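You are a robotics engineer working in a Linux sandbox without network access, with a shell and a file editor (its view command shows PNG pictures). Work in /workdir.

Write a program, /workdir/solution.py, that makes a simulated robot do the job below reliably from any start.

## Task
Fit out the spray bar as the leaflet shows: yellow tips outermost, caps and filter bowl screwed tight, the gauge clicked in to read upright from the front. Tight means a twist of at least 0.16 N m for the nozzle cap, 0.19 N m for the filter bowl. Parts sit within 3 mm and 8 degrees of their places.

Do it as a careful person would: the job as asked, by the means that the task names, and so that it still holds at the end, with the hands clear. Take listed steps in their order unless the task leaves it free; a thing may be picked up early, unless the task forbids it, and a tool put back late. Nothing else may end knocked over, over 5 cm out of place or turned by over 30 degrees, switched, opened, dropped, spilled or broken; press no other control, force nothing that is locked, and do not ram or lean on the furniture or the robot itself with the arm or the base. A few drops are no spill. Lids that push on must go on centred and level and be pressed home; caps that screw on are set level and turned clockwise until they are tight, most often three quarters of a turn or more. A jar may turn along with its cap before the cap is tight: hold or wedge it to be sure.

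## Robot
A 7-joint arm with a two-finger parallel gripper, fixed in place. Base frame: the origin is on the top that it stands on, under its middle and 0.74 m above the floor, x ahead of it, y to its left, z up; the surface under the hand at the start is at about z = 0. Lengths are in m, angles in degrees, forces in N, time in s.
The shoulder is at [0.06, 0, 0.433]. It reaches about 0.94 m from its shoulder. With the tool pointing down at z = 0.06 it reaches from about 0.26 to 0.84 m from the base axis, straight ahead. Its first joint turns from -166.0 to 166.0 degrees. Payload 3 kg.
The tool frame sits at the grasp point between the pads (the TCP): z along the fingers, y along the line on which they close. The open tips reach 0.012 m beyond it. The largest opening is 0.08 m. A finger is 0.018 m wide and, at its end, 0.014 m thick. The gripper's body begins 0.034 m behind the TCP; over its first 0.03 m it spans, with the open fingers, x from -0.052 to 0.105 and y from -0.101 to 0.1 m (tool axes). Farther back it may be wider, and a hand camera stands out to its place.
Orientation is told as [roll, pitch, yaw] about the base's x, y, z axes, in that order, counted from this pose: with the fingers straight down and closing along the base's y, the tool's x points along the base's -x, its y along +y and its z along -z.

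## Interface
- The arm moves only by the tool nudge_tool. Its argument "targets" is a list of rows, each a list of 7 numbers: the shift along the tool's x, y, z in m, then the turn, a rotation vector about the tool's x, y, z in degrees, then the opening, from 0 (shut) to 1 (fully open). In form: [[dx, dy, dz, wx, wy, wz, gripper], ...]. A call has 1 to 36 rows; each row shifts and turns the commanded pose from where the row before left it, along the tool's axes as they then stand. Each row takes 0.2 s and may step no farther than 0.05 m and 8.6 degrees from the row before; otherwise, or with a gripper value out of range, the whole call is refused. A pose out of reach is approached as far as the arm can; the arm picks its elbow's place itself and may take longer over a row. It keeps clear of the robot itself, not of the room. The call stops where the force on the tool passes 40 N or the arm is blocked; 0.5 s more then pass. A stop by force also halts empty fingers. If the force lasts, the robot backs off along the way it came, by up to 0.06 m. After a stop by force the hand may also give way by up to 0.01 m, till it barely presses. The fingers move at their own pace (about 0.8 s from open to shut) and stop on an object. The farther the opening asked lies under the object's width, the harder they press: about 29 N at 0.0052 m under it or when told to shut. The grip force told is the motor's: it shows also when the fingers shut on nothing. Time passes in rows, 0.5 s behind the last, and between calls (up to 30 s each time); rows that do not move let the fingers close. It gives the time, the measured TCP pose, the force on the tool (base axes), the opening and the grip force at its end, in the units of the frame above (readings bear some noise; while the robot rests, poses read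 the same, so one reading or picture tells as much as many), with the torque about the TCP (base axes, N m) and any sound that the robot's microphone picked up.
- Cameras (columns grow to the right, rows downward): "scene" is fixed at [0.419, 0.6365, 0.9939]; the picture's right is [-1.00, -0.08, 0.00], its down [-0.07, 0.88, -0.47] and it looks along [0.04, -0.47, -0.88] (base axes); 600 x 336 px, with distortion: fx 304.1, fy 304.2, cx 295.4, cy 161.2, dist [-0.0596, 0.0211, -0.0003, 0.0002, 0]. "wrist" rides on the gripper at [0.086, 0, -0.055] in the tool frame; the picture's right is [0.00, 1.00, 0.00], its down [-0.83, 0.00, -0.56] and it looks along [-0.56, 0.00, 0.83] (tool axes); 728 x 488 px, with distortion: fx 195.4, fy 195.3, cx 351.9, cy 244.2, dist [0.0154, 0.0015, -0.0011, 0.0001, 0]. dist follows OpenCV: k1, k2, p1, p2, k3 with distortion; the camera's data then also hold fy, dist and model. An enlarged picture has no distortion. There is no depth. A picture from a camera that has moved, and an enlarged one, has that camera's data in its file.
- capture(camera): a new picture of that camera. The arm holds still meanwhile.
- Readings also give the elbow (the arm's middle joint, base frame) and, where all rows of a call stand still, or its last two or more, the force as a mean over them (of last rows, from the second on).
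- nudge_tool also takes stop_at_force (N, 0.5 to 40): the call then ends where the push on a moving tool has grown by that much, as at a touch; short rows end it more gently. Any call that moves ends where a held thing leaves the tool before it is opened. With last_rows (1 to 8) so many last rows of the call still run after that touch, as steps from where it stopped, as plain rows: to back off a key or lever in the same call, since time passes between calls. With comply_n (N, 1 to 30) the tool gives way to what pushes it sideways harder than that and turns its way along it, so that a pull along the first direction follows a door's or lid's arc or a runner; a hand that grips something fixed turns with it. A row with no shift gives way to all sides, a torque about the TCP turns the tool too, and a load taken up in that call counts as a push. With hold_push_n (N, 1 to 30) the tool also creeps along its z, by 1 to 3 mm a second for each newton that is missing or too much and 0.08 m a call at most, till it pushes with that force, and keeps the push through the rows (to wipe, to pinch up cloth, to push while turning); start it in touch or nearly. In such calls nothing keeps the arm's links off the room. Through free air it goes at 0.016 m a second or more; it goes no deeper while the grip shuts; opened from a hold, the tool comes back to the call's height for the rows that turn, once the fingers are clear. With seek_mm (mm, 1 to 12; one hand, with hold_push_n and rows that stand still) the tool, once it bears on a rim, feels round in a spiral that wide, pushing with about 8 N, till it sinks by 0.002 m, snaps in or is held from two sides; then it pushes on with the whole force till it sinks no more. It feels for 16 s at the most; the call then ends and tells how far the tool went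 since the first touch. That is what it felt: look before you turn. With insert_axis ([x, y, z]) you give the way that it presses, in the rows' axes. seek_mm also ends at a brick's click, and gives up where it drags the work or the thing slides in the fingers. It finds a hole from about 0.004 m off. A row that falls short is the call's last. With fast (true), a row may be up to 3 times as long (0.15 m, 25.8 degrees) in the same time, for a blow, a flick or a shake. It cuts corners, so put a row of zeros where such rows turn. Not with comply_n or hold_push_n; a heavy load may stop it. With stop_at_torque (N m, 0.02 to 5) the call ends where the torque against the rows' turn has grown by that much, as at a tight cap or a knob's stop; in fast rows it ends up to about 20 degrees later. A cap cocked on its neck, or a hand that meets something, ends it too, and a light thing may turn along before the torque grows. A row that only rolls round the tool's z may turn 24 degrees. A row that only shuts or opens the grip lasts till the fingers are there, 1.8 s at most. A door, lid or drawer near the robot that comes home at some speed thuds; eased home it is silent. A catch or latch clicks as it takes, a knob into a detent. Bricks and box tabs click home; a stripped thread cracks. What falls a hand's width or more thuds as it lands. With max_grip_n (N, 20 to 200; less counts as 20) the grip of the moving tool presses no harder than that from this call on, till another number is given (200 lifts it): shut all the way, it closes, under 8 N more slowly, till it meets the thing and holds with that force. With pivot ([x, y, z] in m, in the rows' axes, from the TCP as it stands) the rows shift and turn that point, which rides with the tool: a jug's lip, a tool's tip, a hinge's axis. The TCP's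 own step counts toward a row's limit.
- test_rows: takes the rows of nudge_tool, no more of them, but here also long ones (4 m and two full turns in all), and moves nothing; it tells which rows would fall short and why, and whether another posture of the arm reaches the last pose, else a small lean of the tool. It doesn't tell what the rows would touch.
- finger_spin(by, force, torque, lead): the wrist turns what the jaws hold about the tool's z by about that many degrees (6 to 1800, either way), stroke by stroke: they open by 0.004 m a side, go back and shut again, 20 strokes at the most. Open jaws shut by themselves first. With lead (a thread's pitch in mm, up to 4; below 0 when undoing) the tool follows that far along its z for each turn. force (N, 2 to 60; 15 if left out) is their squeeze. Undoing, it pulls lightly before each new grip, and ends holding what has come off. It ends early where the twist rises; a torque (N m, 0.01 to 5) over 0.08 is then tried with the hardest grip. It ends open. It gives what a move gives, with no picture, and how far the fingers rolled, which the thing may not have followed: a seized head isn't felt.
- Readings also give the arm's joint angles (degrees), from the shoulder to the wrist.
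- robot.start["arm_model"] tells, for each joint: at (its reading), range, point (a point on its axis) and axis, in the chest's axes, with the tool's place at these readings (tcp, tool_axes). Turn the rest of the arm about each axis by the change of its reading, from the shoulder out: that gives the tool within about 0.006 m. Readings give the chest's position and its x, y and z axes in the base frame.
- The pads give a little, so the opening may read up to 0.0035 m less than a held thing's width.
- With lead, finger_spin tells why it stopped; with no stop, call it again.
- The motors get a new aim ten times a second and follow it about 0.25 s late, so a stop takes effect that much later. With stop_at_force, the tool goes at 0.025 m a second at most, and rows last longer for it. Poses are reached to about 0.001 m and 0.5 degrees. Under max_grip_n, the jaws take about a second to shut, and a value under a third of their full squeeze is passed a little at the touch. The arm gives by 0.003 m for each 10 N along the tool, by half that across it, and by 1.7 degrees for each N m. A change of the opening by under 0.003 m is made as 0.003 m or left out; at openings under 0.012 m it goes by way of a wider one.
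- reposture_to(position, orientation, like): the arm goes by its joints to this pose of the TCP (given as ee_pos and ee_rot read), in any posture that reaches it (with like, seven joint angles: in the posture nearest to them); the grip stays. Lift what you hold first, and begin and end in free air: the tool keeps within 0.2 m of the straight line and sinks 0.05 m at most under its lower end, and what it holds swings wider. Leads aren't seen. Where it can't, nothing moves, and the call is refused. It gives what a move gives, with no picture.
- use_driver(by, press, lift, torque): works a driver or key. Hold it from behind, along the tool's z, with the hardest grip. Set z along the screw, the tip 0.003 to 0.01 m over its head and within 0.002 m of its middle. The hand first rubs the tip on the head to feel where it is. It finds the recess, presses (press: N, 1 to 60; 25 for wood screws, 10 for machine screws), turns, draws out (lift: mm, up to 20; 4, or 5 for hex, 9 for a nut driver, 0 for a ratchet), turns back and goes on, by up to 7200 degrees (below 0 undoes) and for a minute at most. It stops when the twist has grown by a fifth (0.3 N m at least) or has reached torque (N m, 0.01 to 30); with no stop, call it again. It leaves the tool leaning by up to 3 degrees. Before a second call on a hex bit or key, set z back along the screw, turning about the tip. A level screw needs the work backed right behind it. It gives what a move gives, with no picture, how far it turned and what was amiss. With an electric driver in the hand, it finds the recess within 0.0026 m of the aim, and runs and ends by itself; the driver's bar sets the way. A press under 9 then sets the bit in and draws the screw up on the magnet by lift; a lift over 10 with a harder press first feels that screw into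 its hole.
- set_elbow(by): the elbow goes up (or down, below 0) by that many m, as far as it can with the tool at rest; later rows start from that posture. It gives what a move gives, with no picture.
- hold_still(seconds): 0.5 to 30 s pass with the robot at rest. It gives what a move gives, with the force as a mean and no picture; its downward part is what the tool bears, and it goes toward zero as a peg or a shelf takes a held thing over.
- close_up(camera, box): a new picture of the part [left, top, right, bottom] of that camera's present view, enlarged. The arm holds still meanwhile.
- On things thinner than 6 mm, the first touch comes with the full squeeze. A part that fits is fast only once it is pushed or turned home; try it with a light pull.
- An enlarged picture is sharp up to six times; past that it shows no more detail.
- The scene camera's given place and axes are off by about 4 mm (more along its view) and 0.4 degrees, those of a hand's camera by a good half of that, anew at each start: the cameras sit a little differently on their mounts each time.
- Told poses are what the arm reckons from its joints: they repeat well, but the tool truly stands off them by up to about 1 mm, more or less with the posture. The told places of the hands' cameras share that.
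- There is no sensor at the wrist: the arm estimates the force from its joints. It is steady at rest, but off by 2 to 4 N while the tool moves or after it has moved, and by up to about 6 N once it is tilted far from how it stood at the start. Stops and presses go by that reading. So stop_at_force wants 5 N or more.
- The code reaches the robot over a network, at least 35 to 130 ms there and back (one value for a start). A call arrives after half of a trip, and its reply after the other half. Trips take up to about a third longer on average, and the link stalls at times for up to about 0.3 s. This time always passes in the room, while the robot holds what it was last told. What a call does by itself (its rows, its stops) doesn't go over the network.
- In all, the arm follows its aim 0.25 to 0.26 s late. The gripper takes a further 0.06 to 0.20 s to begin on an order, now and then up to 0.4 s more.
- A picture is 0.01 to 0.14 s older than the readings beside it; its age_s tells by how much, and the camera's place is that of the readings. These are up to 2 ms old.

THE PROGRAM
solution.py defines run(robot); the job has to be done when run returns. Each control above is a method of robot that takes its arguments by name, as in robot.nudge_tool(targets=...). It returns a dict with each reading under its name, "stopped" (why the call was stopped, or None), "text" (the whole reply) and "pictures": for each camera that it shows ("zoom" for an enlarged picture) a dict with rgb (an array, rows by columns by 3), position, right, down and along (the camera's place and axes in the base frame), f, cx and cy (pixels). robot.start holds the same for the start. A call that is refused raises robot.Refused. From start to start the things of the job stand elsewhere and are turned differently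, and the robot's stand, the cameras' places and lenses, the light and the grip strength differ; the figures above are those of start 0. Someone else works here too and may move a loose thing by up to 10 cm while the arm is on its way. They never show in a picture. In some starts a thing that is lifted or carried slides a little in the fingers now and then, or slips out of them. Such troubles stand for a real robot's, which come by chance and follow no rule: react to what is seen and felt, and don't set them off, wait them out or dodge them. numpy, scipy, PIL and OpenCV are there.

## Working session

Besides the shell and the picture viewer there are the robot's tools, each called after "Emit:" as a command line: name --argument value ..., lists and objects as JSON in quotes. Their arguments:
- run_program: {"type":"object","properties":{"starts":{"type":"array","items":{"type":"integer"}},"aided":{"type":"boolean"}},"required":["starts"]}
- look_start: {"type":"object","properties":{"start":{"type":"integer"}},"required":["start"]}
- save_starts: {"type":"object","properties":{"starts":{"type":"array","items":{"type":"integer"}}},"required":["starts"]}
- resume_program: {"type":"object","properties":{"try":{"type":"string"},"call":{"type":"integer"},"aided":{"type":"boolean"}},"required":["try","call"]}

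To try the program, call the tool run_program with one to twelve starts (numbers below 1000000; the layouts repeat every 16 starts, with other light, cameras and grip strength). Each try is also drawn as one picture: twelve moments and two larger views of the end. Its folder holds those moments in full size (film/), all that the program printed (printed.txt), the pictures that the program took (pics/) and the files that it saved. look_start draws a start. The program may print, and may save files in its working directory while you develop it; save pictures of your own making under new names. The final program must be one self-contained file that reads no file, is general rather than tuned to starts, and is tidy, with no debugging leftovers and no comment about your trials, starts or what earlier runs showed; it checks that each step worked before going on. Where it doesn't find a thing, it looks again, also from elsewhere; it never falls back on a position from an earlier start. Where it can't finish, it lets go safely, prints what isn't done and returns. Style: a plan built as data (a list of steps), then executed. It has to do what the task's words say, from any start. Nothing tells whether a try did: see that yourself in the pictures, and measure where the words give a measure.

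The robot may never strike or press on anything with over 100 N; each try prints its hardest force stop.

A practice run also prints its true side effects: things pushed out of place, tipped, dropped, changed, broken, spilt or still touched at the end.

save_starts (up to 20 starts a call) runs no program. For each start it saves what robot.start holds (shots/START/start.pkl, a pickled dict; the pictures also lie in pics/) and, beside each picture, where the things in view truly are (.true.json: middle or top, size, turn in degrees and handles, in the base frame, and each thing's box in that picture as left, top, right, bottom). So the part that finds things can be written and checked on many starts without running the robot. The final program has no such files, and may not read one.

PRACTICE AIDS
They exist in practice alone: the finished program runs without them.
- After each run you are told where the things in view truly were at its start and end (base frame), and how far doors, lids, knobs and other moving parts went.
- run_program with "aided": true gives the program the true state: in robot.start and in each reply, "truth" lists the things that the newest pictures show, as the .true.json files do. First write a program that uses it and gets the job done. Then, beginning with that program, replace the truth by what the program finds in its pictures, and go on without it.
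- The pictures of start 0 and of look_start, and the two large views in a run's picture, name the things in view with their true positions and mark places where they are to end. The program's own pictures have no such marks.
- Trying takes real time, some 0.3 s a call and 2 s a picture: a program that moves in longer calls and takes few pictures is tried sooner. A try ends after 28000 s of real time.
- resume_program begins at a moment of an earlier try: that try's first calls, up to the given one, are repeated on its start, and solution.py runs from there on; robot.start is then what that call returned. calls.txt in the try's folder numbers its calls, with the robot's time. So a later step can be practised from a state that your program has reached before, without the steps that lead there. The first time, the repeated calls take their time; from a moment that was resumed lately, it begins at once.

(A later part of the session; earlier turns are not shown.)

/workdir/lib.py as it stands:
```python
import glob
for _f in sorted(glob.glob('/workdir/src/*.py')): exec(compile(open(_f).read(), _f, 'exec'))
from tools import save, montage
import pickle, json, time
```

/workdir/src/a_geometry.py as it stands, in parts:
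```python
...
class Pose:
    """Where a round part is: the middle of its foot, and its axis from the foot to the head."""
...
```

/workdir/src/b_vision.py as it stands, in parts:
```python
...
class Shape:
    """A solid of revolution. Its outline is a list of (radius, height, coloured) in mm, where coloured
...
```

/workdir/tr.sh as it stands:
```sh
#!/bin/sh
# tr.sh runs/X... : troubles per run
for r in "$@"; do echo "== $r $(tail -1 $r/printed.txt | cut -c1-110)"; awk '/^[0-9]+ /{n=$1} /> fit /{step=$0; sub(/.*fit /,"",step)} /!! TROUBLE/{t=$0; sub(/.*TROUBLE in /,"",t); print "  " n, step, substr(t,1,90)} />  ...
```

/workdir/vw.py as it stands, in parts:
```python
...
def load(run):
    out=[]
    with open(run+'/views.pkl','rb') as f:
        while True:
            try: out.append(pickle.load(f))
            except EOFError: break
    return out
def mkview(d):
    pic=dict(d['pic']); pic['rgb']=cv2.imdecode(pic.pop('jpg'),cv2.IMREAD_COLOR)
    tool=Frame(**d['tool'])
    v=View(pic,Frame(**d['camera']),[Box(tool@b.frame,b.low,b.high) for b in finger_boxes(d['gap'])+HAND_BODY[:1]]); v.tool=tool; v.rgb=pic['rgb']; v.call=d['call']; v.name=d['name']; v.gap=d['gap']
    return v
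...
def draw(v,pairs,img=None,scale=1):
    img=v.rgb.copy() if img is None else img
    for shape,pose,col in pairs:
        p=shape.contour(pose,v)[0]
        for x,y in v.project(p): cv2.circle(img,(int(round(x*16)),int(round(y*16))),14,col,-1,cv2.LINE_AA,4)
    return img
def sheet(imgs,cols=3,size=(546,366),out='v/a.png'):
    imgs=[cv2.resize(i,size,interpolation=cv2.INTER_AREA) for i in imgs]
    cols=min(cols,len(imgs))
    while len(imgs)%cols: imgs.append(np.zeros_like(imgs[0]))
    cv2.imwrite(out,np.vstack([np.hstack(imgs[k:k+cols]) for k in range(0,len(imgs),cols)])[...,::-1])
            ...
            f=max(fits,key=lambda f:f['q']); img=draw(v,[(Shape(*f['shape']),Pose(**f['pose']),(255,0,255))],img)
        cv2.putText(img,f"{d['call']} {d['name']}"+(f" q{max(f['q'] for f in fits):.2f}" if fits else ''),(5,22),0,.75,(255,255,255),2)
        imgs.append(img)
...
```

Emit:
run_program --starts '[0,3,5,6,7,8]' --aided true

```text
start 0: the program ran to its end; ended at 1205 s after 821 calls; force stops 0; side effects: none; picture: runs/035_start0/film.png
truly, at the start (base frame, m): nozzle strainer middle [0.378, 0.166, 0.022], turned 48.0 degrees; nozzle seal middle [0.687, 0.286, 0.017], turned -135.0 degrees; nozzle strainer middle [0.605, 0.024, 0.022], turned 160.0 degrees; nozzle seal middle [0.655, 0.254, 0.017], turned -135.0 degrees; blue spray tip middle [0.196, -0.266, 0.011], turned 174.0 degrees; nozzle strainer middle [0.388, 0.233, 0.022], turned 172.0 degrees; nozzle seal middle [0.623, 0.222, 0.017], turned -135.0 degrees; blue spray tip middle [0.175, -0.215, 0.011], turned -165.0 degrees; nozzle strainer middle [0.829, 0.14, 0.022], turned 47.0 degrees; nozzle seal middle [0.591, 0.19, 0.017], turned -135.0 degrees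; yellow spray tip middle [0.056, -0.241, 0.011], turned -132.0 degrees; filter element middle [0.548, 0.387, 0.028], turned -129.0 degrees; nozzle cap middle [0.24, -0.226, 0.014], turned -151.0 degrees; nozzle cap middle [0.14, -0.313, 0.014], turned -141.0 degrees; nozzle cap middle [0.372, -0.352, 0.014], turned -138.0 degrees; nozzle cap middle [0.294, -0.308, 0.014], turned 63.0 degrees
truly, at the end (base frame, m): nozzle strainer middle [0.378, 0.166, 0.022], turned 48.0 degrees; nozzle seal middle [0.687, 0.286, 0.017], turned -135.0 degrees; yellow spray tip middle [0.469, 0.045, 0.097], turned 173.0 degrees; blue spray tip middle [0.196, -0.266, 0.011], turned 174.0 degrees; nozzle strainer middle [0.388, 0.233, 0.022], turned 172.0 degrees; blue spray tip middle [0.175, -0.215, 0.011], turned -165.0 degrees; nozzle strainer middle [0.829, 0.14, 0.022], turned 47.0 degrees; yellow spray tip middle [0.056, -0.241, 0.011], turned -132.0 degrees; filter element middle [0.522, 0.097, 0.072], turned 51.0 degrees; nozzle cap middle [0.469, 0.045, 0.079], turned 158.0 degrees; nozzle cap middle [0.14, -0.313, 0.014], turned -141.0 degrees; nozzle cap middle [0.372, -0.352, 0.014], turned -138.0 degrees; nozzle cap middle [0.294, -0.308, 0.014], turned 63.0 degrees; filter bowl middle [0.347, 0.087, 0.023], turned 11.0 degrees; pressure gauge middle [0.299, -0.119, 0.068], turned -135.0 degrees; leaflet middle [0.597, -0.207, 0.133], turned -135.0 degrees
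['gauge: the hand has no way to the gauge', 'ok', 'filter bowl: the arm refused a move (it found no way there; nothing moved)', 'ok', 'ok', 'ok', 'ok']

start 3: the program ran to its end; ended at 998 s after 679 calls; force stops 0; side effects: none; picture: runs/035_start3/film.png
truly, at the start (base frame, m): nozzle strainer middle [0.817, -0.384, 0.022], turned 32.0 degrees; yellow spray tip middle [0.125, -0.167, 0.011], turned -180.0 degrees; nozzle strainer middle [0.701, -0.162, 0.022], turned -108.0 degrees; nozzle seal middle [0.742, -0.284, 0.017], turned 180.0 degrees; blue spray tip middle [-0.06, -0.257, 0.011], turned -176.0 degrees; nozzle strainer middle [0.446, -0.413, 0.022], turned 14.0 degrees; nozzle seal middle [0.697, -0.284, 0.017], turned 180.0 degrees; blue spray tip middle [0.166, -0.206, 0.011], turned -158.0 degrees; nozzle strainer middle [0.552, -0.395, 0.022], turned -100.0 degrees; nozzle seal middle [0.652, -0.284, 0.017], turned 180.0 degrees; yellow spray tip middle [0.023, -0.238, 0.011], turned -178.0 degrees; filter element middle [0.875, -0.185, 0.028], turned -18.0 degrees; nozzle cap middle [0.075, -0.215, 0.014], turned -164.0 degrees; nozzle cap middle [-0.001, -0.325, 0.014], turned 168.0 degrees; nozzle cap middle [0.124, -0.389, 0.014], turned -10.0 degrees; nozzle cap middle [0.064, -0.318, 0.014], turned -15.0 degrees
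truly, at the end (base frame, m): nozzle strainer middle [0.817, -0.384, 0.022], turned 32.0 degrees; nozzle seal middle [0.787, -0.284, 0.017], turned 180.0 degrees; yellow spray tip middle [0.464, -0.3, 0.097], turned -100.0 degrees; nozzle strainer middle [0.701, -0.162, 0.022], turned -108.0 degrees; blue spray tip middle [-0.06, -0.257, 0.011], turned -176.0 degrees; nozzle strainer middle [0.419, -0.426, 0.01], turned -27.0 degrees; blue spray tip middle [0.166, -0.206, 0.011], turned -158.0 degrees; nozzle seal middle [0.536, -0.298, 0.046], turned 178.0 degrees; yellow spray tip middle [0.373, -0.409, 0.009], turned -102.0 degrees; filter element middle [0.883, -0.215, 0.013], turned 15.0 degrees; nozzle cap middle [0.075, -0.215, 0.014], turned -164.0 degrees; nozzle cap middle [-0.001, -0.325, 0.014], turned 168.0 degrees; nozzle cap middle [0.463, -0.3, 0.079], turned -37.0 degrees; nozzle cap middle [0.064, -0.318, 0.014], turned -15.0 degrees; filter bowl middle [0.411, -0.171, 0.023], turned -87.0 degrees; pressure gauge middle [0.2, -0.3, 0.072], turned -180.0 degrees
['ok', 'filter element: the hand has no way to the filter element', 'ok', 'ok', 'ok', 'ok']

start 5: the program ran to its end; ended at 892 s after 579 calls; force stops 0; side effects: none; picture: runs/035_start5/film.png
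truly, at the start (base frame, m): nozzle strainer middle [0.468, 0.178, 0.022], turned 28.0 degrees; nozzle seal middle [0.687, 0.285, 0.017], turned -135.0 degrees; yellow spray tip middle [0.169, -0.242, 0.011], turned 84.0 degrees; nozzle strainer middle [0.766, 0.133, 0.022], turned -17.0 degrees; nozzle seal middle [0.655, 0.253, 0.017], turned -135.0 degrees; blue spray tip middle [0.229, -0.336, 0.011], turned 62.0 degrees; nozzle strainer middle [0.637, 0.081, 0.022], turned -52.0 degrees; nozzle seal middle [0.623, 0.222, 0.017], turned -135.0 degrees; blue spray tip middle [0.384, -0.179, 0.011], turned -23.0 degrees; nozzle strainer middle [0.478, -0.075, 0.022], turned 14.0 degrees; nozzle seal middle [0.591, 0.19, 0.017], turned -135.0 degrees; yellow spray tip middle [0.17, -0.133, 0.011], turned -97.0 degrees; filter element middle [0.538, 0.232, 0.028], turned -57.0 degrees; nozzle cap middle [0.133, -0.187, 0.014], turned -137.0 degrees; nozzle cap middle [0.238, -0.238, 0.014], turned -134.0 degrees; nozzle cap middle [0.302, -0.276, 0.014], turned -140.0 degrees
truly, at the end (base frame, m): 
['ok', 'ok', 'ok', 'ok', 'ok', 'ok', 'ok']

start 6: the program ran to its end; ended at 966 s after 636 calls; force stops 0; side effects: none; picture: runs/035_start6/film.png
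truly, at the start (base frame, m): nozzle strainer middle [0.547, 0.234, 0.022], turned 130.0 degrees; nozzle seal middle [0.687, 0.285, 0.017], turned -135.0 degrees; yellow spray tip middle [0.195, -0.272, 0.011], turned -142.0 degrees; nozzle strainer middle [0.643, 0.073, 0.022], turned -176.0 degrees; nozzle seal middle [0.655, 0.253, 0.017], turned -135.0 degrees; blue spray tip middle [0.195, -0.345, 0.011], turned -145.0 degrees; nozzle strainer middle [0.761, 0.134, 0.022], turned -120.0 degrees; nozzle seal middle [0.623, 0.222, 0.017], turned -135.0 degrees; blue spray tip middle [0.222, -0.235, 0.011], turned 138.0 degrees; nozzle strainer middle [0.46, 0.295, 0.022], turned -17.0 degrees; nozzle seal middle [0.591, 0.19, 0.017], turned -135.0 degrees; yellow spray tip middle [0.08, -0.258, 0.011], turned 71.0 degrees; filter element middle [0.788, 0.342, 0.028], turned 129.0 degrees; nozzle cap middle [0.167, -0.136, 0.014], turned -112.0 degrees; nozzle cap middle [0.1, -0.197, 0.014], turned -157.0 degrees; nozzle cap middle [0.307, -0.229, 0.014], turned -134.0 degrees
truly, at the end (base frame, m): yellow spray tip middle [0.469, 0.045, 0.097], turned -42.0 degrees; nozzle strainer middle [0.654, 0.046, 0.01], turned 17.0 degrees; blue spray tip middle [0.195, -0.345, 0.011], turned -145.0 degrees; nozzle strainer middle [0.761, 0.134, 0.022], turned -120.0 degrees; blue spray tip middle [0.222, -0.235, 0.011], turned 138.0 degrees; nozzle strainer middle [0.46, 0.295, 0.022], turned -17.0 degrees; yellow spray tip middle [0.08, -0.258, 0.011], turned 71.0 degrees; filter element middle [0.522, 0.097, 0.072], turned 148.0 degrees; nozzle cap middle [0.167, -0.136, 0.014], turned -112.0 degrees; nozzle cap middle [0.1, -0.197, 0.014], turned -157.0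 degrees; nozzle cap middle [0.469, 0.045, 0.079], turned 58.0 degrees; nozzle cap middle [0.251, -0.319, 0.014], turned 163.0 degrees; filter bowl middle [0.521, 0.097, 0.082], turned -168.0 degrees; pressure gauge middle [0.283, -0.141, 0.072], turned -135.0 degrees; leaflet middle [0.596, -0.189, 0.133], turned -134.0 degrees
['ok', 'ok', 'ok', 'ok', 'ok', 'ok', 'ok']

start 7: the program ran to its end; ended at 2004 s after 1925 calls; force stops 0; side effects: none; picture: runs/035_start7/film.png
truly, at the start (base frame, m): nozzle strainer middle [0.282, 0.757, 0.022], turned 68.0 degrees; nozzle seal middle [0.284, 0.687, 0.017], turned -90.0 degrees; yellow spray tip middle [0.171, 0.033, 0.011], turned -118.0 degrees; nozzle strainer middle [0.224, 0.543, 0.022], turned -135.0 degrees; nozzle seal middle [0.284, 0.642, 0.017], turned -90.0 degrees; blue spray tip middle [0.192, -0.175, 0.011], turned -81.0 degrees; nozzle strainer middle [0.092, 0.506, 0.022], turned 153.0 degrees; nozzle seal middle [0.284, 0.597, 0.017], turned -90.0 degrees; blue spray tip middle [0.282, 0.05, 0.011], turned -71.0 degrees; nozzle strainer middle [0.198, 0.251, 0.022], turned -19.0 degrees; nozzle seal middle [0.284, 0.552, 0.017], turned -90.0 degrees; yellow spray tip middle [0.28, 0.0, 0.011], turned -76.0 degrees; filter element middle [0.396, 0.284, 0.028], turned 153.0 degrees; nozzle cap middle [0.336, 0.036, 0.014], turned -115.0 degrees; nozzle cap middle [0.315, -0.055, 0.014], turned -88.0 degrees; nozzle cap middle [0.46, 0.05, 0.014], turned -89.0 degrees
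truly, at the end (base frame, m): nozzle strainer middle [0.282, 0.757, 0.022], turned 68.0 degrees; nozzle seal middle [0.284, 0.687, 0.017], turned -90.0 degrees; yellow spray tip middle [0.171, 0.033, 0.011], turned -118.0 degrees; nozzle seal middle [0.284, 0.642, 0.017], turned -90.0 degrees; blue spray tip middle [0.192, -0.175, 0.011], turned -81.0 degrees; nozzle strainer middle [0.092, 0.506, 0.022], turned 153.0 degrees; blue spray tip middle [0.282, 0.05, 0.011], turned -71.0 degrees; nozzle strainer middle [0.178, 0.206, 0.01], turned 22.0 degrees; nozzle seal middle [0.302, 0.508, 0.002], turned 125.0 degrees; yellow spray tip middle [0.3, 0.363, 0.097], turned -114.0 degrees; filter element middle [0.301, 0.437, 0.072], turned 177.0 degrees; nozzle cap middle [0.336, 0.036, 0.014], turned -115.0 degrees; nozzle cap middle [0.383, -0.154, 0.017], turned 2.0 degrees; nozzle cap middle [0.46, 0.05, 0.014], turned -89.0 degrees; nozzle cap middle [0.3, 0.363, 0.079], turned -72.0 degrees; filter bowl middle [0.145, 0.396, 0.034], turned -109.0 degrees
['ok', 'ok', 'filter bowl: no filter bowl was found', 'ok', 'ok', 'ok', 'ok']

start 8: the program ran to its end; ended at 1249 s after 846 calls; force stops 0; side effects: none; picture: runs/035_start8/film.png
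truly, at the start (base frame, m): nozzle strainer middle [0.633, 0.177, 0.022], turned 95.0 degrees; nozzle seal middle [0.757, 0.427, 0.017], turned -135.0 degrees; yellow spray tip middle [0.413, -0.088, 0.011], turned -103.0 degrees; nozzle strainer middle [0.599, 0.125, 0.022], turned 38.0 degrees; nozzle seal middle [0.726, 0.395, 0.017], turned -135.0 degrees; blue spray tip middle [0.168, -0.051, 0.011], turned -155.0 degrees; nozzle strainer middle [0.461, 0.419, 0.022], turned 85.0 degrees; nozzle seal middle [0.694, 0.363, 0.017], turned -135.0 degrees; blue spray tip middle [0.307, -0.035, 0.011], turned -101.0 degrees; nozzle strainer middle [0.865, 0.172, 0.022], turned -86.0 degrees; nozzle seal middle [0.662, 0.332, 0.017], turned -135.0 degrees; yellow spray tip middle [0.216, -0.191, 0.011], turned -142.0 degrees; filter element middle [0.399, 0.132, 0.028], turned 81.0 degrees; nozzle cap middle [0.239, 0.002, 0.014], turned -121.0 degrees; nozzle cap middle [0.265, -0.113, 0.014], turned 129.0 degrees; nozzle cap middle [0.362, -0.154, 0.014], turned 17.0 degrees
truly, at the end (base frame, m): nozzle seal middle [0.757, 0.427, 0.017], turned -135.0 degrees; yellow spray tip middle [0.539, 0.185, 0.097], turned -34.0 degrees; nozzle strainer middle [0.58, 0.104, 0.01], turned 15.0 degrees; nozzle seal middle [0.726, 0.395, 0.017], turned -135.0 degrees; blue spray tip middle [0.168, -0.051, 0.011], turned -155.0 degrees; nozzle strainer middle [0.461, 0.419, 0.022], turned 85.0 degrees; nozzle seal middle [0.694, 0.363, 0.017], turned -135.0 degrees; blue spray tip middle [0.307, -0.035, 0.011], turned -101.0 degrees; nozzle strainer middle [0.865, 0.172, 0.022], turned -86.0 degrees; yellow spray tip middle [0.216, -0.191, 0.011], turned -142.0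 degrees; filter element middle [0.483, 0.32, 0.013], turned -10.0 degrees; nozzle cap middle [0.539, 0.186, 0.079], turned 38.0 degrees; nozzle cap middle [0.265, -0.113, 0.014], turned 129.0 degrees; nozzle cap middle [0.362, -0.154, 0.014], turned 17.0 degrees; nozzle cap middle [0.435, -0.216, 0.014], turned -145.0 degrees; filter bowl middle [0.377, 0.249, 0.031], turned -143.0 degrees
['ok', 'filter element: the filter element does not go into place', 'ok', 'ok', 'ok', 'ok']
```

```bash
cd /workdir; ./tr.sh runs/035_start* | cut -c1-130 | awk '{k=$0; sub(/^ *[0-9]+/,"",k); n[k]++; if(n[k]<=2 || $0 ~ /^==/) print; if($0 ~ /^==/) delete n}'
```

```text
== runs/035_start0 ['gauge: the hand has no way to the gauge', 'ok', 'filter bowl: the arm refused a move (it found no way there;
  110 (gauge coupler) DROPTEST carry gauge [302.3, -120.3, 159.0]
  112 (gauge coupler) put dropped
  231 (gauge coupler) search no gauge was found
     x2
  373 (gauge coupler) choose the hand has no way to the gauge
     x13
  486 (gauge coupler) FAILED gauge
  505 (filter element neck) DROPTEST carry filter element [561.0, 336.1, 134.1]
  507 (filter element neck) put dropped
  548 press_home
  562 (filter bowl neck) take the filter bowl is no longer where it was
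  563 REFUSED reposture_to {'position': [0.335, 0.086, 0.145], 'orientation': [0.159, -24.17, 6.947], 'like': [118.764, 42.087, -6
     x5
  567 (filter bowl neck) look_at the arm refused a move (it found no way there; nothing moved)
  567 (filter bowl neck) FAILED filter bowl
  587 (strainer port 1) DROPTEST lift strainer [606.0, 24.0, 109.0]
  589 (strainer port 1) put dropped
  648 (seal port 1) DROPTEST lift seal [592.6, 191.0, 82.2]
  650 (seal port 1) put dropped
  710 (yellow tip port 1) DROPTEST lift yellow tip [93.2, -208.2, 89.5]
  712 (yellow tip port 1) put dropped
  770 (cap port 1) DROPTEST lift cap [238.4, -226.1, 92.5]
  772 (cap port 1) put dropped
== runs/035_start3 ['ok', 'filter element: the hand has no way to the filter element', 'ok', 'ok', 'ok', 'ok']
  107 (gauge coupler) take the fingers missed the gauge
  163 (gauge coupler) DROPTEST carry gauge [220.8, -324.2, 178.1]
  165 (gauge coupler) put dropped
  193 (gauge coupler) set_down
  258 (filter element neck) DROPTEST lift filter element [873.2, -183.6, 123.0]
  260 (filter element neck) put dropped
  271 (filter element neck) choose the hand has no way to the filter element
     x15
  402 (filter element neck) FAILED filter element
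  420 (strainer port 1) DROPTEST lift strainer [447.1, -412.9, 109.3]
  422 (strainer port 1) put dropped
  480 (seal port 1) DROPTEST carry seal [534.5, -308.5, 128.6]
  482 (seal port 1) put dropped
  499 DROP in nudge_tool
  502 (seal port 1) take the fingers missed the seal
  565 (yellow tip port 1) DROPTEST carry yellow tip [282.4, -382.1, 121.2]
  567 (yellow tip port 1) put dropped
  630 (cap port 1) DROPTEST lift cap [125.1, -387.9, 92.6]
  632 (cap port 1) put dropped
== runs/035_start5 ['ok', 'ok', 'ok', 'ok', 'ok', 'ok', 'ok']
  125 (gauge coupler) DROPTEST lift gauge [256.0, -58.8, 114.7]
  127 (gauge coupler) put dropped
  165 (gauge coupler) set_down
  228 (filter element neck) DROPTEST carry filter element [539.4, 223.0, 125.6]
  230 (filter element neck) put dropped
  290 (filter bowl neck) DROPTEST lift filter bowl [360.1, 52.7, 115.1]
  292 (filter bowl neck) put dropped
  354 (strainer port 1) DROPTEST carry strainer [481.5, -67.7, 114.6]
  356 (strainer port 1) put dropped
  414 (seal port 1) DROPTEST carry seal [564.6, 119.9, 145.5]
  416 (seal port 1) put dropped
  474 (yellow tip port 1) DROPTEST lift yellow tip [177.5, -252.9, 91.1]
  476 (yellow tip port 1) put dropped
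  534 (cap port 1) DROPTEST carry cap [456.6, -81.5, 135.1]
  536 (cap port 1) put dropped
== runs/035_start6 ['ok', 'ok', 'ok', 'ok', 'ok', 'ok', 'ok']
  115 (gauge coupler) DROPTEST lift gauge [245.9, -55.1, 114.8]
  117 (gauge coupler) put dropped
  144 (gauge coupler) set_down
  208 (filter element neck) DROPTEST lift filter element [787.6, 340.1, 122.2]
  210 (filter element neck) put dropped
  267 (filter bowl neck) set_down
  268 (filter bowl neck) DROPTEST carry filter bowl [408.0, 150.6, 113.7]
  270 (filter bowl neck) lower dropped
  303 (filter bowl neck) take the filter bowl is no longer where it was
  329 (filter bowl neck) set_down
  394 (strainer port 1) DROPTEST lift strainer [643.1, 71.6, 109.3]
  396 (strainer port 1) put dropped
  453 (seal port 1) DROPTEST lift seal [593.1, 189.0, 82.3]
  455 (seal port 1) put dropped
  512 (yellow tip port 1) DROPTEST lift yellow tip [195.5, -285.5, 90.7]
  514 (yellow tip port 1) put dropped
  567 (cap port 1) take the cap is no longer where it was
  591 (cap port 1) DROPTEST lift cap [382.0, -190.3, 92.0]
  593 (cap port 1) put dropped
== runs/035_start7 ['ok', 'ok', 'filter bowl: no filter bowl was found', 'ok', 'ok', 'ok', 'ok']
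  128 (gauge coupler) DROPTEST carry gauge [229.2, 136.6, 121.2]
  130 (gauge coupler) put dropped
  164 (gauge coupler) set_down
  226 (filter element neck) DROPTEST carry filter element [385.6, 328.8, 127.6]
  228 (filter element neck) put dropped
  265 (filter element neck) put the filter element does not go into place
     x2
  311 (filter bowl neck) set_down
  312 (filter bowl neck) DROPTEST carry filter bowl [164.9, 391.0, 97.8]
  314 (filter bowl neck) lower dropped
  412 (filter bowl neck) search no filter bowl was found
     x15
  1671 (filter bowl neck) FAILED filter bowl
  1693 (strainer port 1) DROPTEST lift strainer [200.1, 252.7, 111.4]
  1695 (strainer port 1) put dropped
  1757 (seal port 1) DROPTEST carry seal [304.1, 498.2, 117.3]
  1759 (seal port 1) put dropped
  1820 (yellow tip port 1) DROPTEST lift yellow tip [280.0, 1.1, 88.8]
  1822 (yellow tip port 1) put dropped
  1880 (cap port 1) DROPTEST carry cap [383.9, -17.6, 102.7]
  1882 (cap port 1) put dropped
== runs/035_start8 ['ok', 'filter element: the filter element does not go into place', 'ok', 'ok', 'ok', 'ok']
  136 (gauge coupler) DROPTEST carry gauge [395.4, 64.1, 152.7]
  138 (gauge coupler) put dropped
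  181 (gauge coupler) take the gauge is no longer where it was
  209 (gauge coupler) set_down
  236 REFUSED reposture_to {'position': [0.532, 0.107, 0.28], 'orientation': [-29.609, 0.828, 119.83], 'like': [32.279, 2.013, -10
  272 (filter element neck) DROPTEST lift filter element [401.3, 134.2, 121.0]
  274 (filter element neck) put dropped
  287 (filter element neck) take the filter element is no longer where it was
  307 (filter element neck) set_down
  322 (filter element neck) take the way to the filter element is not free
  344 (filter element neck) set_down
     x2
  388 (filter element neck) take the way to the filter element is not free
  424 (filter element neck) put the filter element does not go into place
     x3
  503 (filter element neck) put the filter element does not go into place
     x3
  579 (filter element neck) FAILED filter element
  615 (strainer port 1) DROPTEST lift strainer [598.9, 124.7, 109.0]
  617 (strainer port 1) put dropped
  673 (seal port 1) DROPTEST lift seal [662.3, 331.8, 82.3]
  675 (seal port 1) put dropped
  733 (yellow tip port 1) DROPTEST lift yellow tip [413.5, -88.3, 89.4]
  735 (yellow tip port 1) put dropped
  794 (cap port 1) DROPTEST lift cap [239.9, 1.3, 91.9]
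  796 (cap port 1) put dropped
```

```bash
cd /workdir && awk '/^54[89] /{f=1} f' runs/035_start0/log.txt | grep -v -E "identify|^[0-9]+ (capture|close_up)" | head -42 | cut -c1-420 | sed -e 's/ F \[.*gap/ gap/' -e "s/{'mean force[^}]*}//"
```

```text
  # locate SgreenP[522.3, 96.1, 44.0]->(P[522.5, 95.7, 44.2] 0.634)
  # > press_home (filter element P[522.3, 96.1, 44.0])
549 reposture_to {'position': [0.522, 0.096, 0.142], 'orientation': [0.0, 0.0, 10.0], 'like': [11.703, 22.315, -0.005, 141.261, 0.009, 16.417, 1.719]} -> 755.3 [0.5225, 0.0959, 0.142] [-0.2, -0.1, 10.1] gap 0.0369 0.1    [11.6, 22.3, 0.1, 141.3, -0.7, 16.3, 2.3]
550 nudge_tool {'targets': '1 rows sum [0.0, 0.0, 0.0, 0.0, 0.0, 0.0] g 0.0'} -> 756.6 [0.5225, 0.0959, 0.1419] [-0.1, -0.1, 10.1] gap 0.0 23.1    
551 nudge_tool {'targets': '31 rows sum [0.0, 0.0, 36.6, 0.0, 0.0, 0.0] g 0.0', 'stop_at_force': 12.0} -> 763.0 [0.5224, 0.0963, 0.1129] [-0.1, -0.1, 10.1] gap 0.0 22.7 stopped in row 29: the force on the tool changed by as much as was asked; the commanded pose now lies on the row's line, as far along as the tool got ["stopped in row 29: the force on the tool changed by as m
552 nudge_tool {'targets': '7 rows sum [0.0, 0.0, 7.5, -0.1, 0.1, 0.1] g 0.0', 'stop_at_force': 12.0} -> 764.7 [0.5226, 0.0964, 0.1129] [-0.1, -0.1, 10.1] gap 0.0 22.4 stopped in row 5: the force on the tool changed by as much as was asked; the commanded pose now lies on the row's line, as far along as the tool got ["stopped in row 5: the force on the tool changed by as much
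  # push_down (F[522.3, 96.1, 110.0] h10.0 12) -> 0.0029 
553 nudge_tool {'targets': '2 rows sum [-0.0, -0.0, -15.1, 0.0, 0.0, 0.0] g 0.0'} -> 765.7 [0.5221, 0.0962, 0.1275] [-0.1, -0.1, 10.1] gap 0.0 22.4    
554 nudge_tool {'targets': '1 rows sum [-0.0, -0.0, -14.0, 0.0, 0.0, 0.0] g 0.0'} -> 766.7 [0.5225, 0.0963, 0.142] [-0.1, -0.1, 10.1] gap 0.0 22.6    
  # > fit (filter bowl neck)
  # > search (filter bowl)
  # choose (filter bowl neck) -> (filter bowlP[375.5, 90.3, 26.3]ax[-0.985, -0.122, -0.126] Way(at [334.8, 85.3, 24.4] h7 l24 hov[0.0, 0.0, 60.0] c2.23 q[109.0, 54.0, -49.0, 161.0, 153.0, 35.0, -85.0])) 
  # > take (filter bowlP[375.5, 90.3, 26.3]ax[-0.985, -0.122, -0.126] Way(at [334.8, 85.3, 24.4] h7 l24 hov[0.0, 0.0, 60.0] c2.23 q[109.0, 54.0, -49.0, 161.0, 153.0, 35.0, -85.0]))
555 nudge_tool {'targets': '1 rows sum [0.0, 0.0, 0.0, 0.0, 0.0, 0.0] g 57.8'} -> 768.6 [0.5225, 0.0963, 0.1419] [-0.1, -0.1, 10.1] gap 0.0577 0.0    
556 reposture_to {'position': [0.451, 0.178, 0.162], 'orientation': [12.419, 11.698, 10.724], 'like': [33.391, 17.162, -10.633, 142.232, 32.805, 34.197, -15.877]} -> 770.5 [0.4509, 0.1776, 0.1625] [12.6, 11.7, 10.8] gap 0.0577 0.1    [31.3, 17.0, -8.7, 142.3, 32.1, 34.0, -15.5]
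557 reposture_to {'position': [0.335, 0.085, 0.144], 'orientation': [0.0, -24.0, 7.05], 'like': [117.986, 41.417, -63.543, 166.087, 142.439, 26.708, -84.602]} -> 773.9 [0.335, 0.0852, 0.1446] [0.2, -23.7, 6.9] gap 0.0577 0.0    [118.3, 41.7, -63.8, 166.2, 141.4, 27.2, -83.4]
558 reposture_to {'position': [0.335, 0.085, 0.084], 'orientation': [-0.0, -24.0, 7.05], 'like': [109.252, 53.795, -49.276, 160.826, 152.809, 34.772, -85.184]} -> 775.1 [0.3351, 0.0854, 0.0847] [0.2, -24.3, 6.9] gap 0.0577 0.0    [110.1, 54.4, -49.4, 161.0, 153.1, 35.2, -84.5]
  # notice 4 4 2 2 4 0 1 1
  # locate SpaleP[375.5, 90.3, 26.3]ax[-0.985, -0.122, -0.126]->(P[373.6, 86.1, 26.4]ax[-0.988, -0.088, -0.13] 0.462) TRUE bowl d[3.6, 3.6, 0.6] tilt 93 yaw 11.0
  # !! TROUBLE in take the filter bowl is no longer where it was
  # > recover ()
563 hold_still {'seconds': 2.0} -> 780.5 [0.3351, 0.0855, 0.0845] [0.2, -24.2, 6.9] gap 0.0577 0.2    
  # > look_at ([0.335, 0.086, 0.084] 0.22)
REFUSED reposture_to {'position': [0.335, 0.086, 0.145], 'orientation': [0.159, -24.17, 6.947], 'like': [118.764, 42.087, -63.711, 166.308, 142.401, 27.281, -83.701]} it found no way there; nothing moved
564 reposture_to {'position': [0.338, 0.089, 0.118], 'orientation': [0.083, -24.641, 7.162], 'like': [114.382, 48.193, -56.555, 163.654, 147.65, 31.24, -84.05]} -> 781.9 [0.3372, 0.0891, 0.1181] [0.1, -24.6, 7.0] gap 0.0577 0.1    [114.4, 48.1, -56.4, 163.6, 147.8, 31.1, -83.9]
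REFUSED reposture_to {'position': [0.335, 0.086, 0.145], 'orientation': [0.159, -24.17, 6.947], 'like': [118.764, 42.087, -63.711, 166.308, 142.401, 27.281, -83.701]} it found no way there; nothing moved
565 reposture_to {'position': [0.337, 0.088, 0.132], 'orientation': [0.155, -24.516, 6.999], 'like': [116.582, 45.093, -60.055, 164.954, 145.1, 29.19, -83.8]} -> 783.0 [0.3361, 0.0882, 0.1319] [0.1, -24.7, 6.9] gap 0.0577 0.0    [117.2, 45.8, -59.9, 165.1, 145.3, 29.6, -83.1]
REFUSED reposture_to {'position': [0.335, 0.086, 0.145], 'orientation': [0.159, -24.17, 6.947], 'like': [118.764, 42.087, -63.711, 166.308, 142.401, 27.281, -83.701]} it found no way there; nothing moved
566 reposture_to {'position': [0.336, 0.087, 0.138], 'orientation': [0.125, -24.442, 7.001], 'like': [117.982, 43.943, -61.805, 165.704, 143.85, 28.44, -83.4]} -> 784.0 [0.3355, 0.0872, 0.1382] [0.1, -24.7, 7.0] gap 0.0577 0.1    [118.4, 44.5, -61.7, 165.8, 144.2, 28.8, -83.1]
REFUSED reposture_to {'position': [0.335, 0.086, 0.145], 'orientation': [0.159, -24.17, 6.947], 'like': [118.764, 42.087, -63.711, 166.308, 142.401, 27.281, -83.701]} it found no way there; nothing moved
567 reposture_to {'position': [0.335, 0.087, 0.141], 'orientation': [0.134, -24.423, 6.997], 'like': [118.582, 43.293, -62.705, 166.054, 143.3, 28.04, -83.4]} -> 785.0 [0.3346, 0.0859, 0.141] [0.1, -24.7, 6.9] gap 0.0577 0.1    [119.1, 43.9, -62.6, 166.2, 143.8, 28.4, -83.1]
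REFUSED reposture_to {'position': [0.335, 0.086, 0.145], 'orientation': [0.159, -24.17, 6.947], 'like': [118.764, 42.087, -63.711, 166.308, 142.401, 27.281, -83.701]} it found no way there; nothing moved
  # !! TROUBLE in look_at the arm refused a move (it found no way there; nothing moved)
  # !! TROUBLE in FAILED filter bowl
  # > retire ()
568 reposture_to {'position': [0.409, 0.09, 0.36], 'orientation': [0.0, 15.0, 14.398], 'like': [14.378, -18.576, -0.01, 147.335, -0.001, 66.234, 0.001]} -> 789.3 [0.4094, 0.0896, 0.3601] [0.0, 15.0, 14.1] gap 0.0577 0.1    [14.3, -18.5, 0.1, 147.3, 0.0, 66.2, 0.2]
  # > fit (strainer port 1)
  # > search (strainer)
  # choose (strainer port 1) -> (strainerP[606.8, 24.1, -0.8] Way(at [606.8, 24.1, 36.2] h0 l-0 hov[0.0, 0.0, 73.0] c0.01 q[2.0, 35.0, -0.0, 125.0, 0.0, 21.0, 3.0])) 4.2s
  # > take (strainerP[606.8, 24.1, -0.8] Way(at [606.8, 24.1, 36.2] h0 l-0 hov[0.0, 0.0, 73.0] c0.01 q[2.0, 35.0, -0.0, 125.0, 0.0, 21.0, 3.0]))
569 nudge_tool {'targets': '1 rows sum [0.0, 0.0, 0.0, 0.0, 0.0, 0.0] g 32.0'} -> 794.8 [0.4093, 0.09, 0.3599] [0.0, 15.0, 14.2] gap 0.0317 0.1    
570 reposture_to {'position': [0.607, 0.024, 0.109], 'orientation': [0.0, 0.0, 0.0], 'like': [2.486, 34.534, -0.003, 124.897, 0.008, 20.562, 2.505]} -> 797.2 [0.6068, 0.0238, 0.1088] [0.0, 0.2, -0.2] gap 0.0317 0.1    [3.4, 34.6, -0.8, 124.8, 1.2, 20.8, 1.9]
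```

```bash
cd /workdir && python vw.py runs/035_start0 | cut -c1-600; python vw.py runs/035_start7 | cut -c1-900
```

```text
6:survey 11:survey 16:survey 20:look_at 50:sight_soc 52:sight_soc 56:look_at 74:sight_soc 76:sight_soc 78:sight_soc 80:sight_soc 82:sight_soc 86:look_at 92:sight_soc 96:take 98:look_clos 103:look_clos 109:measure_l 117:look_at 123:look_at 131:look_at 149:look_at 155:look_at 163:look_at 171:look_at 181:look_at 187:look_at 193:look_at 207:look_at 215:look_at 229:look_at 236:look_at 242:look_at 248:look_at 262:look_at 268:look_at 276:look_at 282:look_at 290:look_at 304:look_at 314:look_at 320:look_at 338:look_at 346:look_at 353:look_at 357:look_at 363:look_at 373:look_at 378:look_at 382:look_at 3
6:survey 11:survey 16:survey 20:look_at 50:sight_soc 52:sight_soc 56:look_at 94:sight_soc 96:sight_soc 98:sight_soc 100:sight_soc 102:sight_soc 106:look_at 110:sight_soc 114:take 116:look_clos 121:look_clos 127:measure_l 135:look_at 151:take 153:look_clos 158:look_clos 164:measure_l 168:measure_l 175:lower 179:take 181:look_clos 186:look_clos 192:measure_l 196:measure_l 198:look_clos 207:look_clos 212:take 214:look_clos 219:look_clos 225:measure_l 233:look_at 239:take 241:look_clos 246:look_clos 252:measure_l 257:measure_l 259:look_clos 269:measure_l 271:look_clos 281:measure_l 283:look_clos 292:look_clos 298:take 300:look_clos 305:look_clos 311:measure_l 319:look_at 331:look_at 341:look_at 351:look_at 359:look_at 369:look_at 375:look_at 379:look_at 383:look_at 391:look_at 400:look_at 405:look_at 410:look_at 417:look_at 423:look_at 429:look_at 433:look_at 439:look_at 447:look_at 457:look
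```

```bash
cd /workdir && python - <<'E'
from vw import *
imgs=[]
for run,c in (('035_start0',562),('035_start6',303),('035_start7',319),('035_start7',321),('035_start0',117),('035_start0',373)):
    D=load('runs/'+run)
    d=min((d for d in D if 'pic' in d),key=lambda d:abs(d['call']-c)); v=mkview(d)
    fits=[f for f in D if f.get('fit')==d['call']]
    img=v.rgb.copy()
    if fits:
        f=max(fits,key=lambda f:f['q']); img=draw(v,[(Shape(*f['shape']),Pose(**f['pose']),(255,0,255))],img)
    cv2.putText(img,f"{run} {d['call']} {d['name']}"+(f" q{max(f['q'] for f in fits):.2f}" if fits else ''),(5,22),0,.75,(255,255,255),2)
    imgs.append(img)
sheet(imgs,2,(728,488))
E
```

```text
(no output)
```

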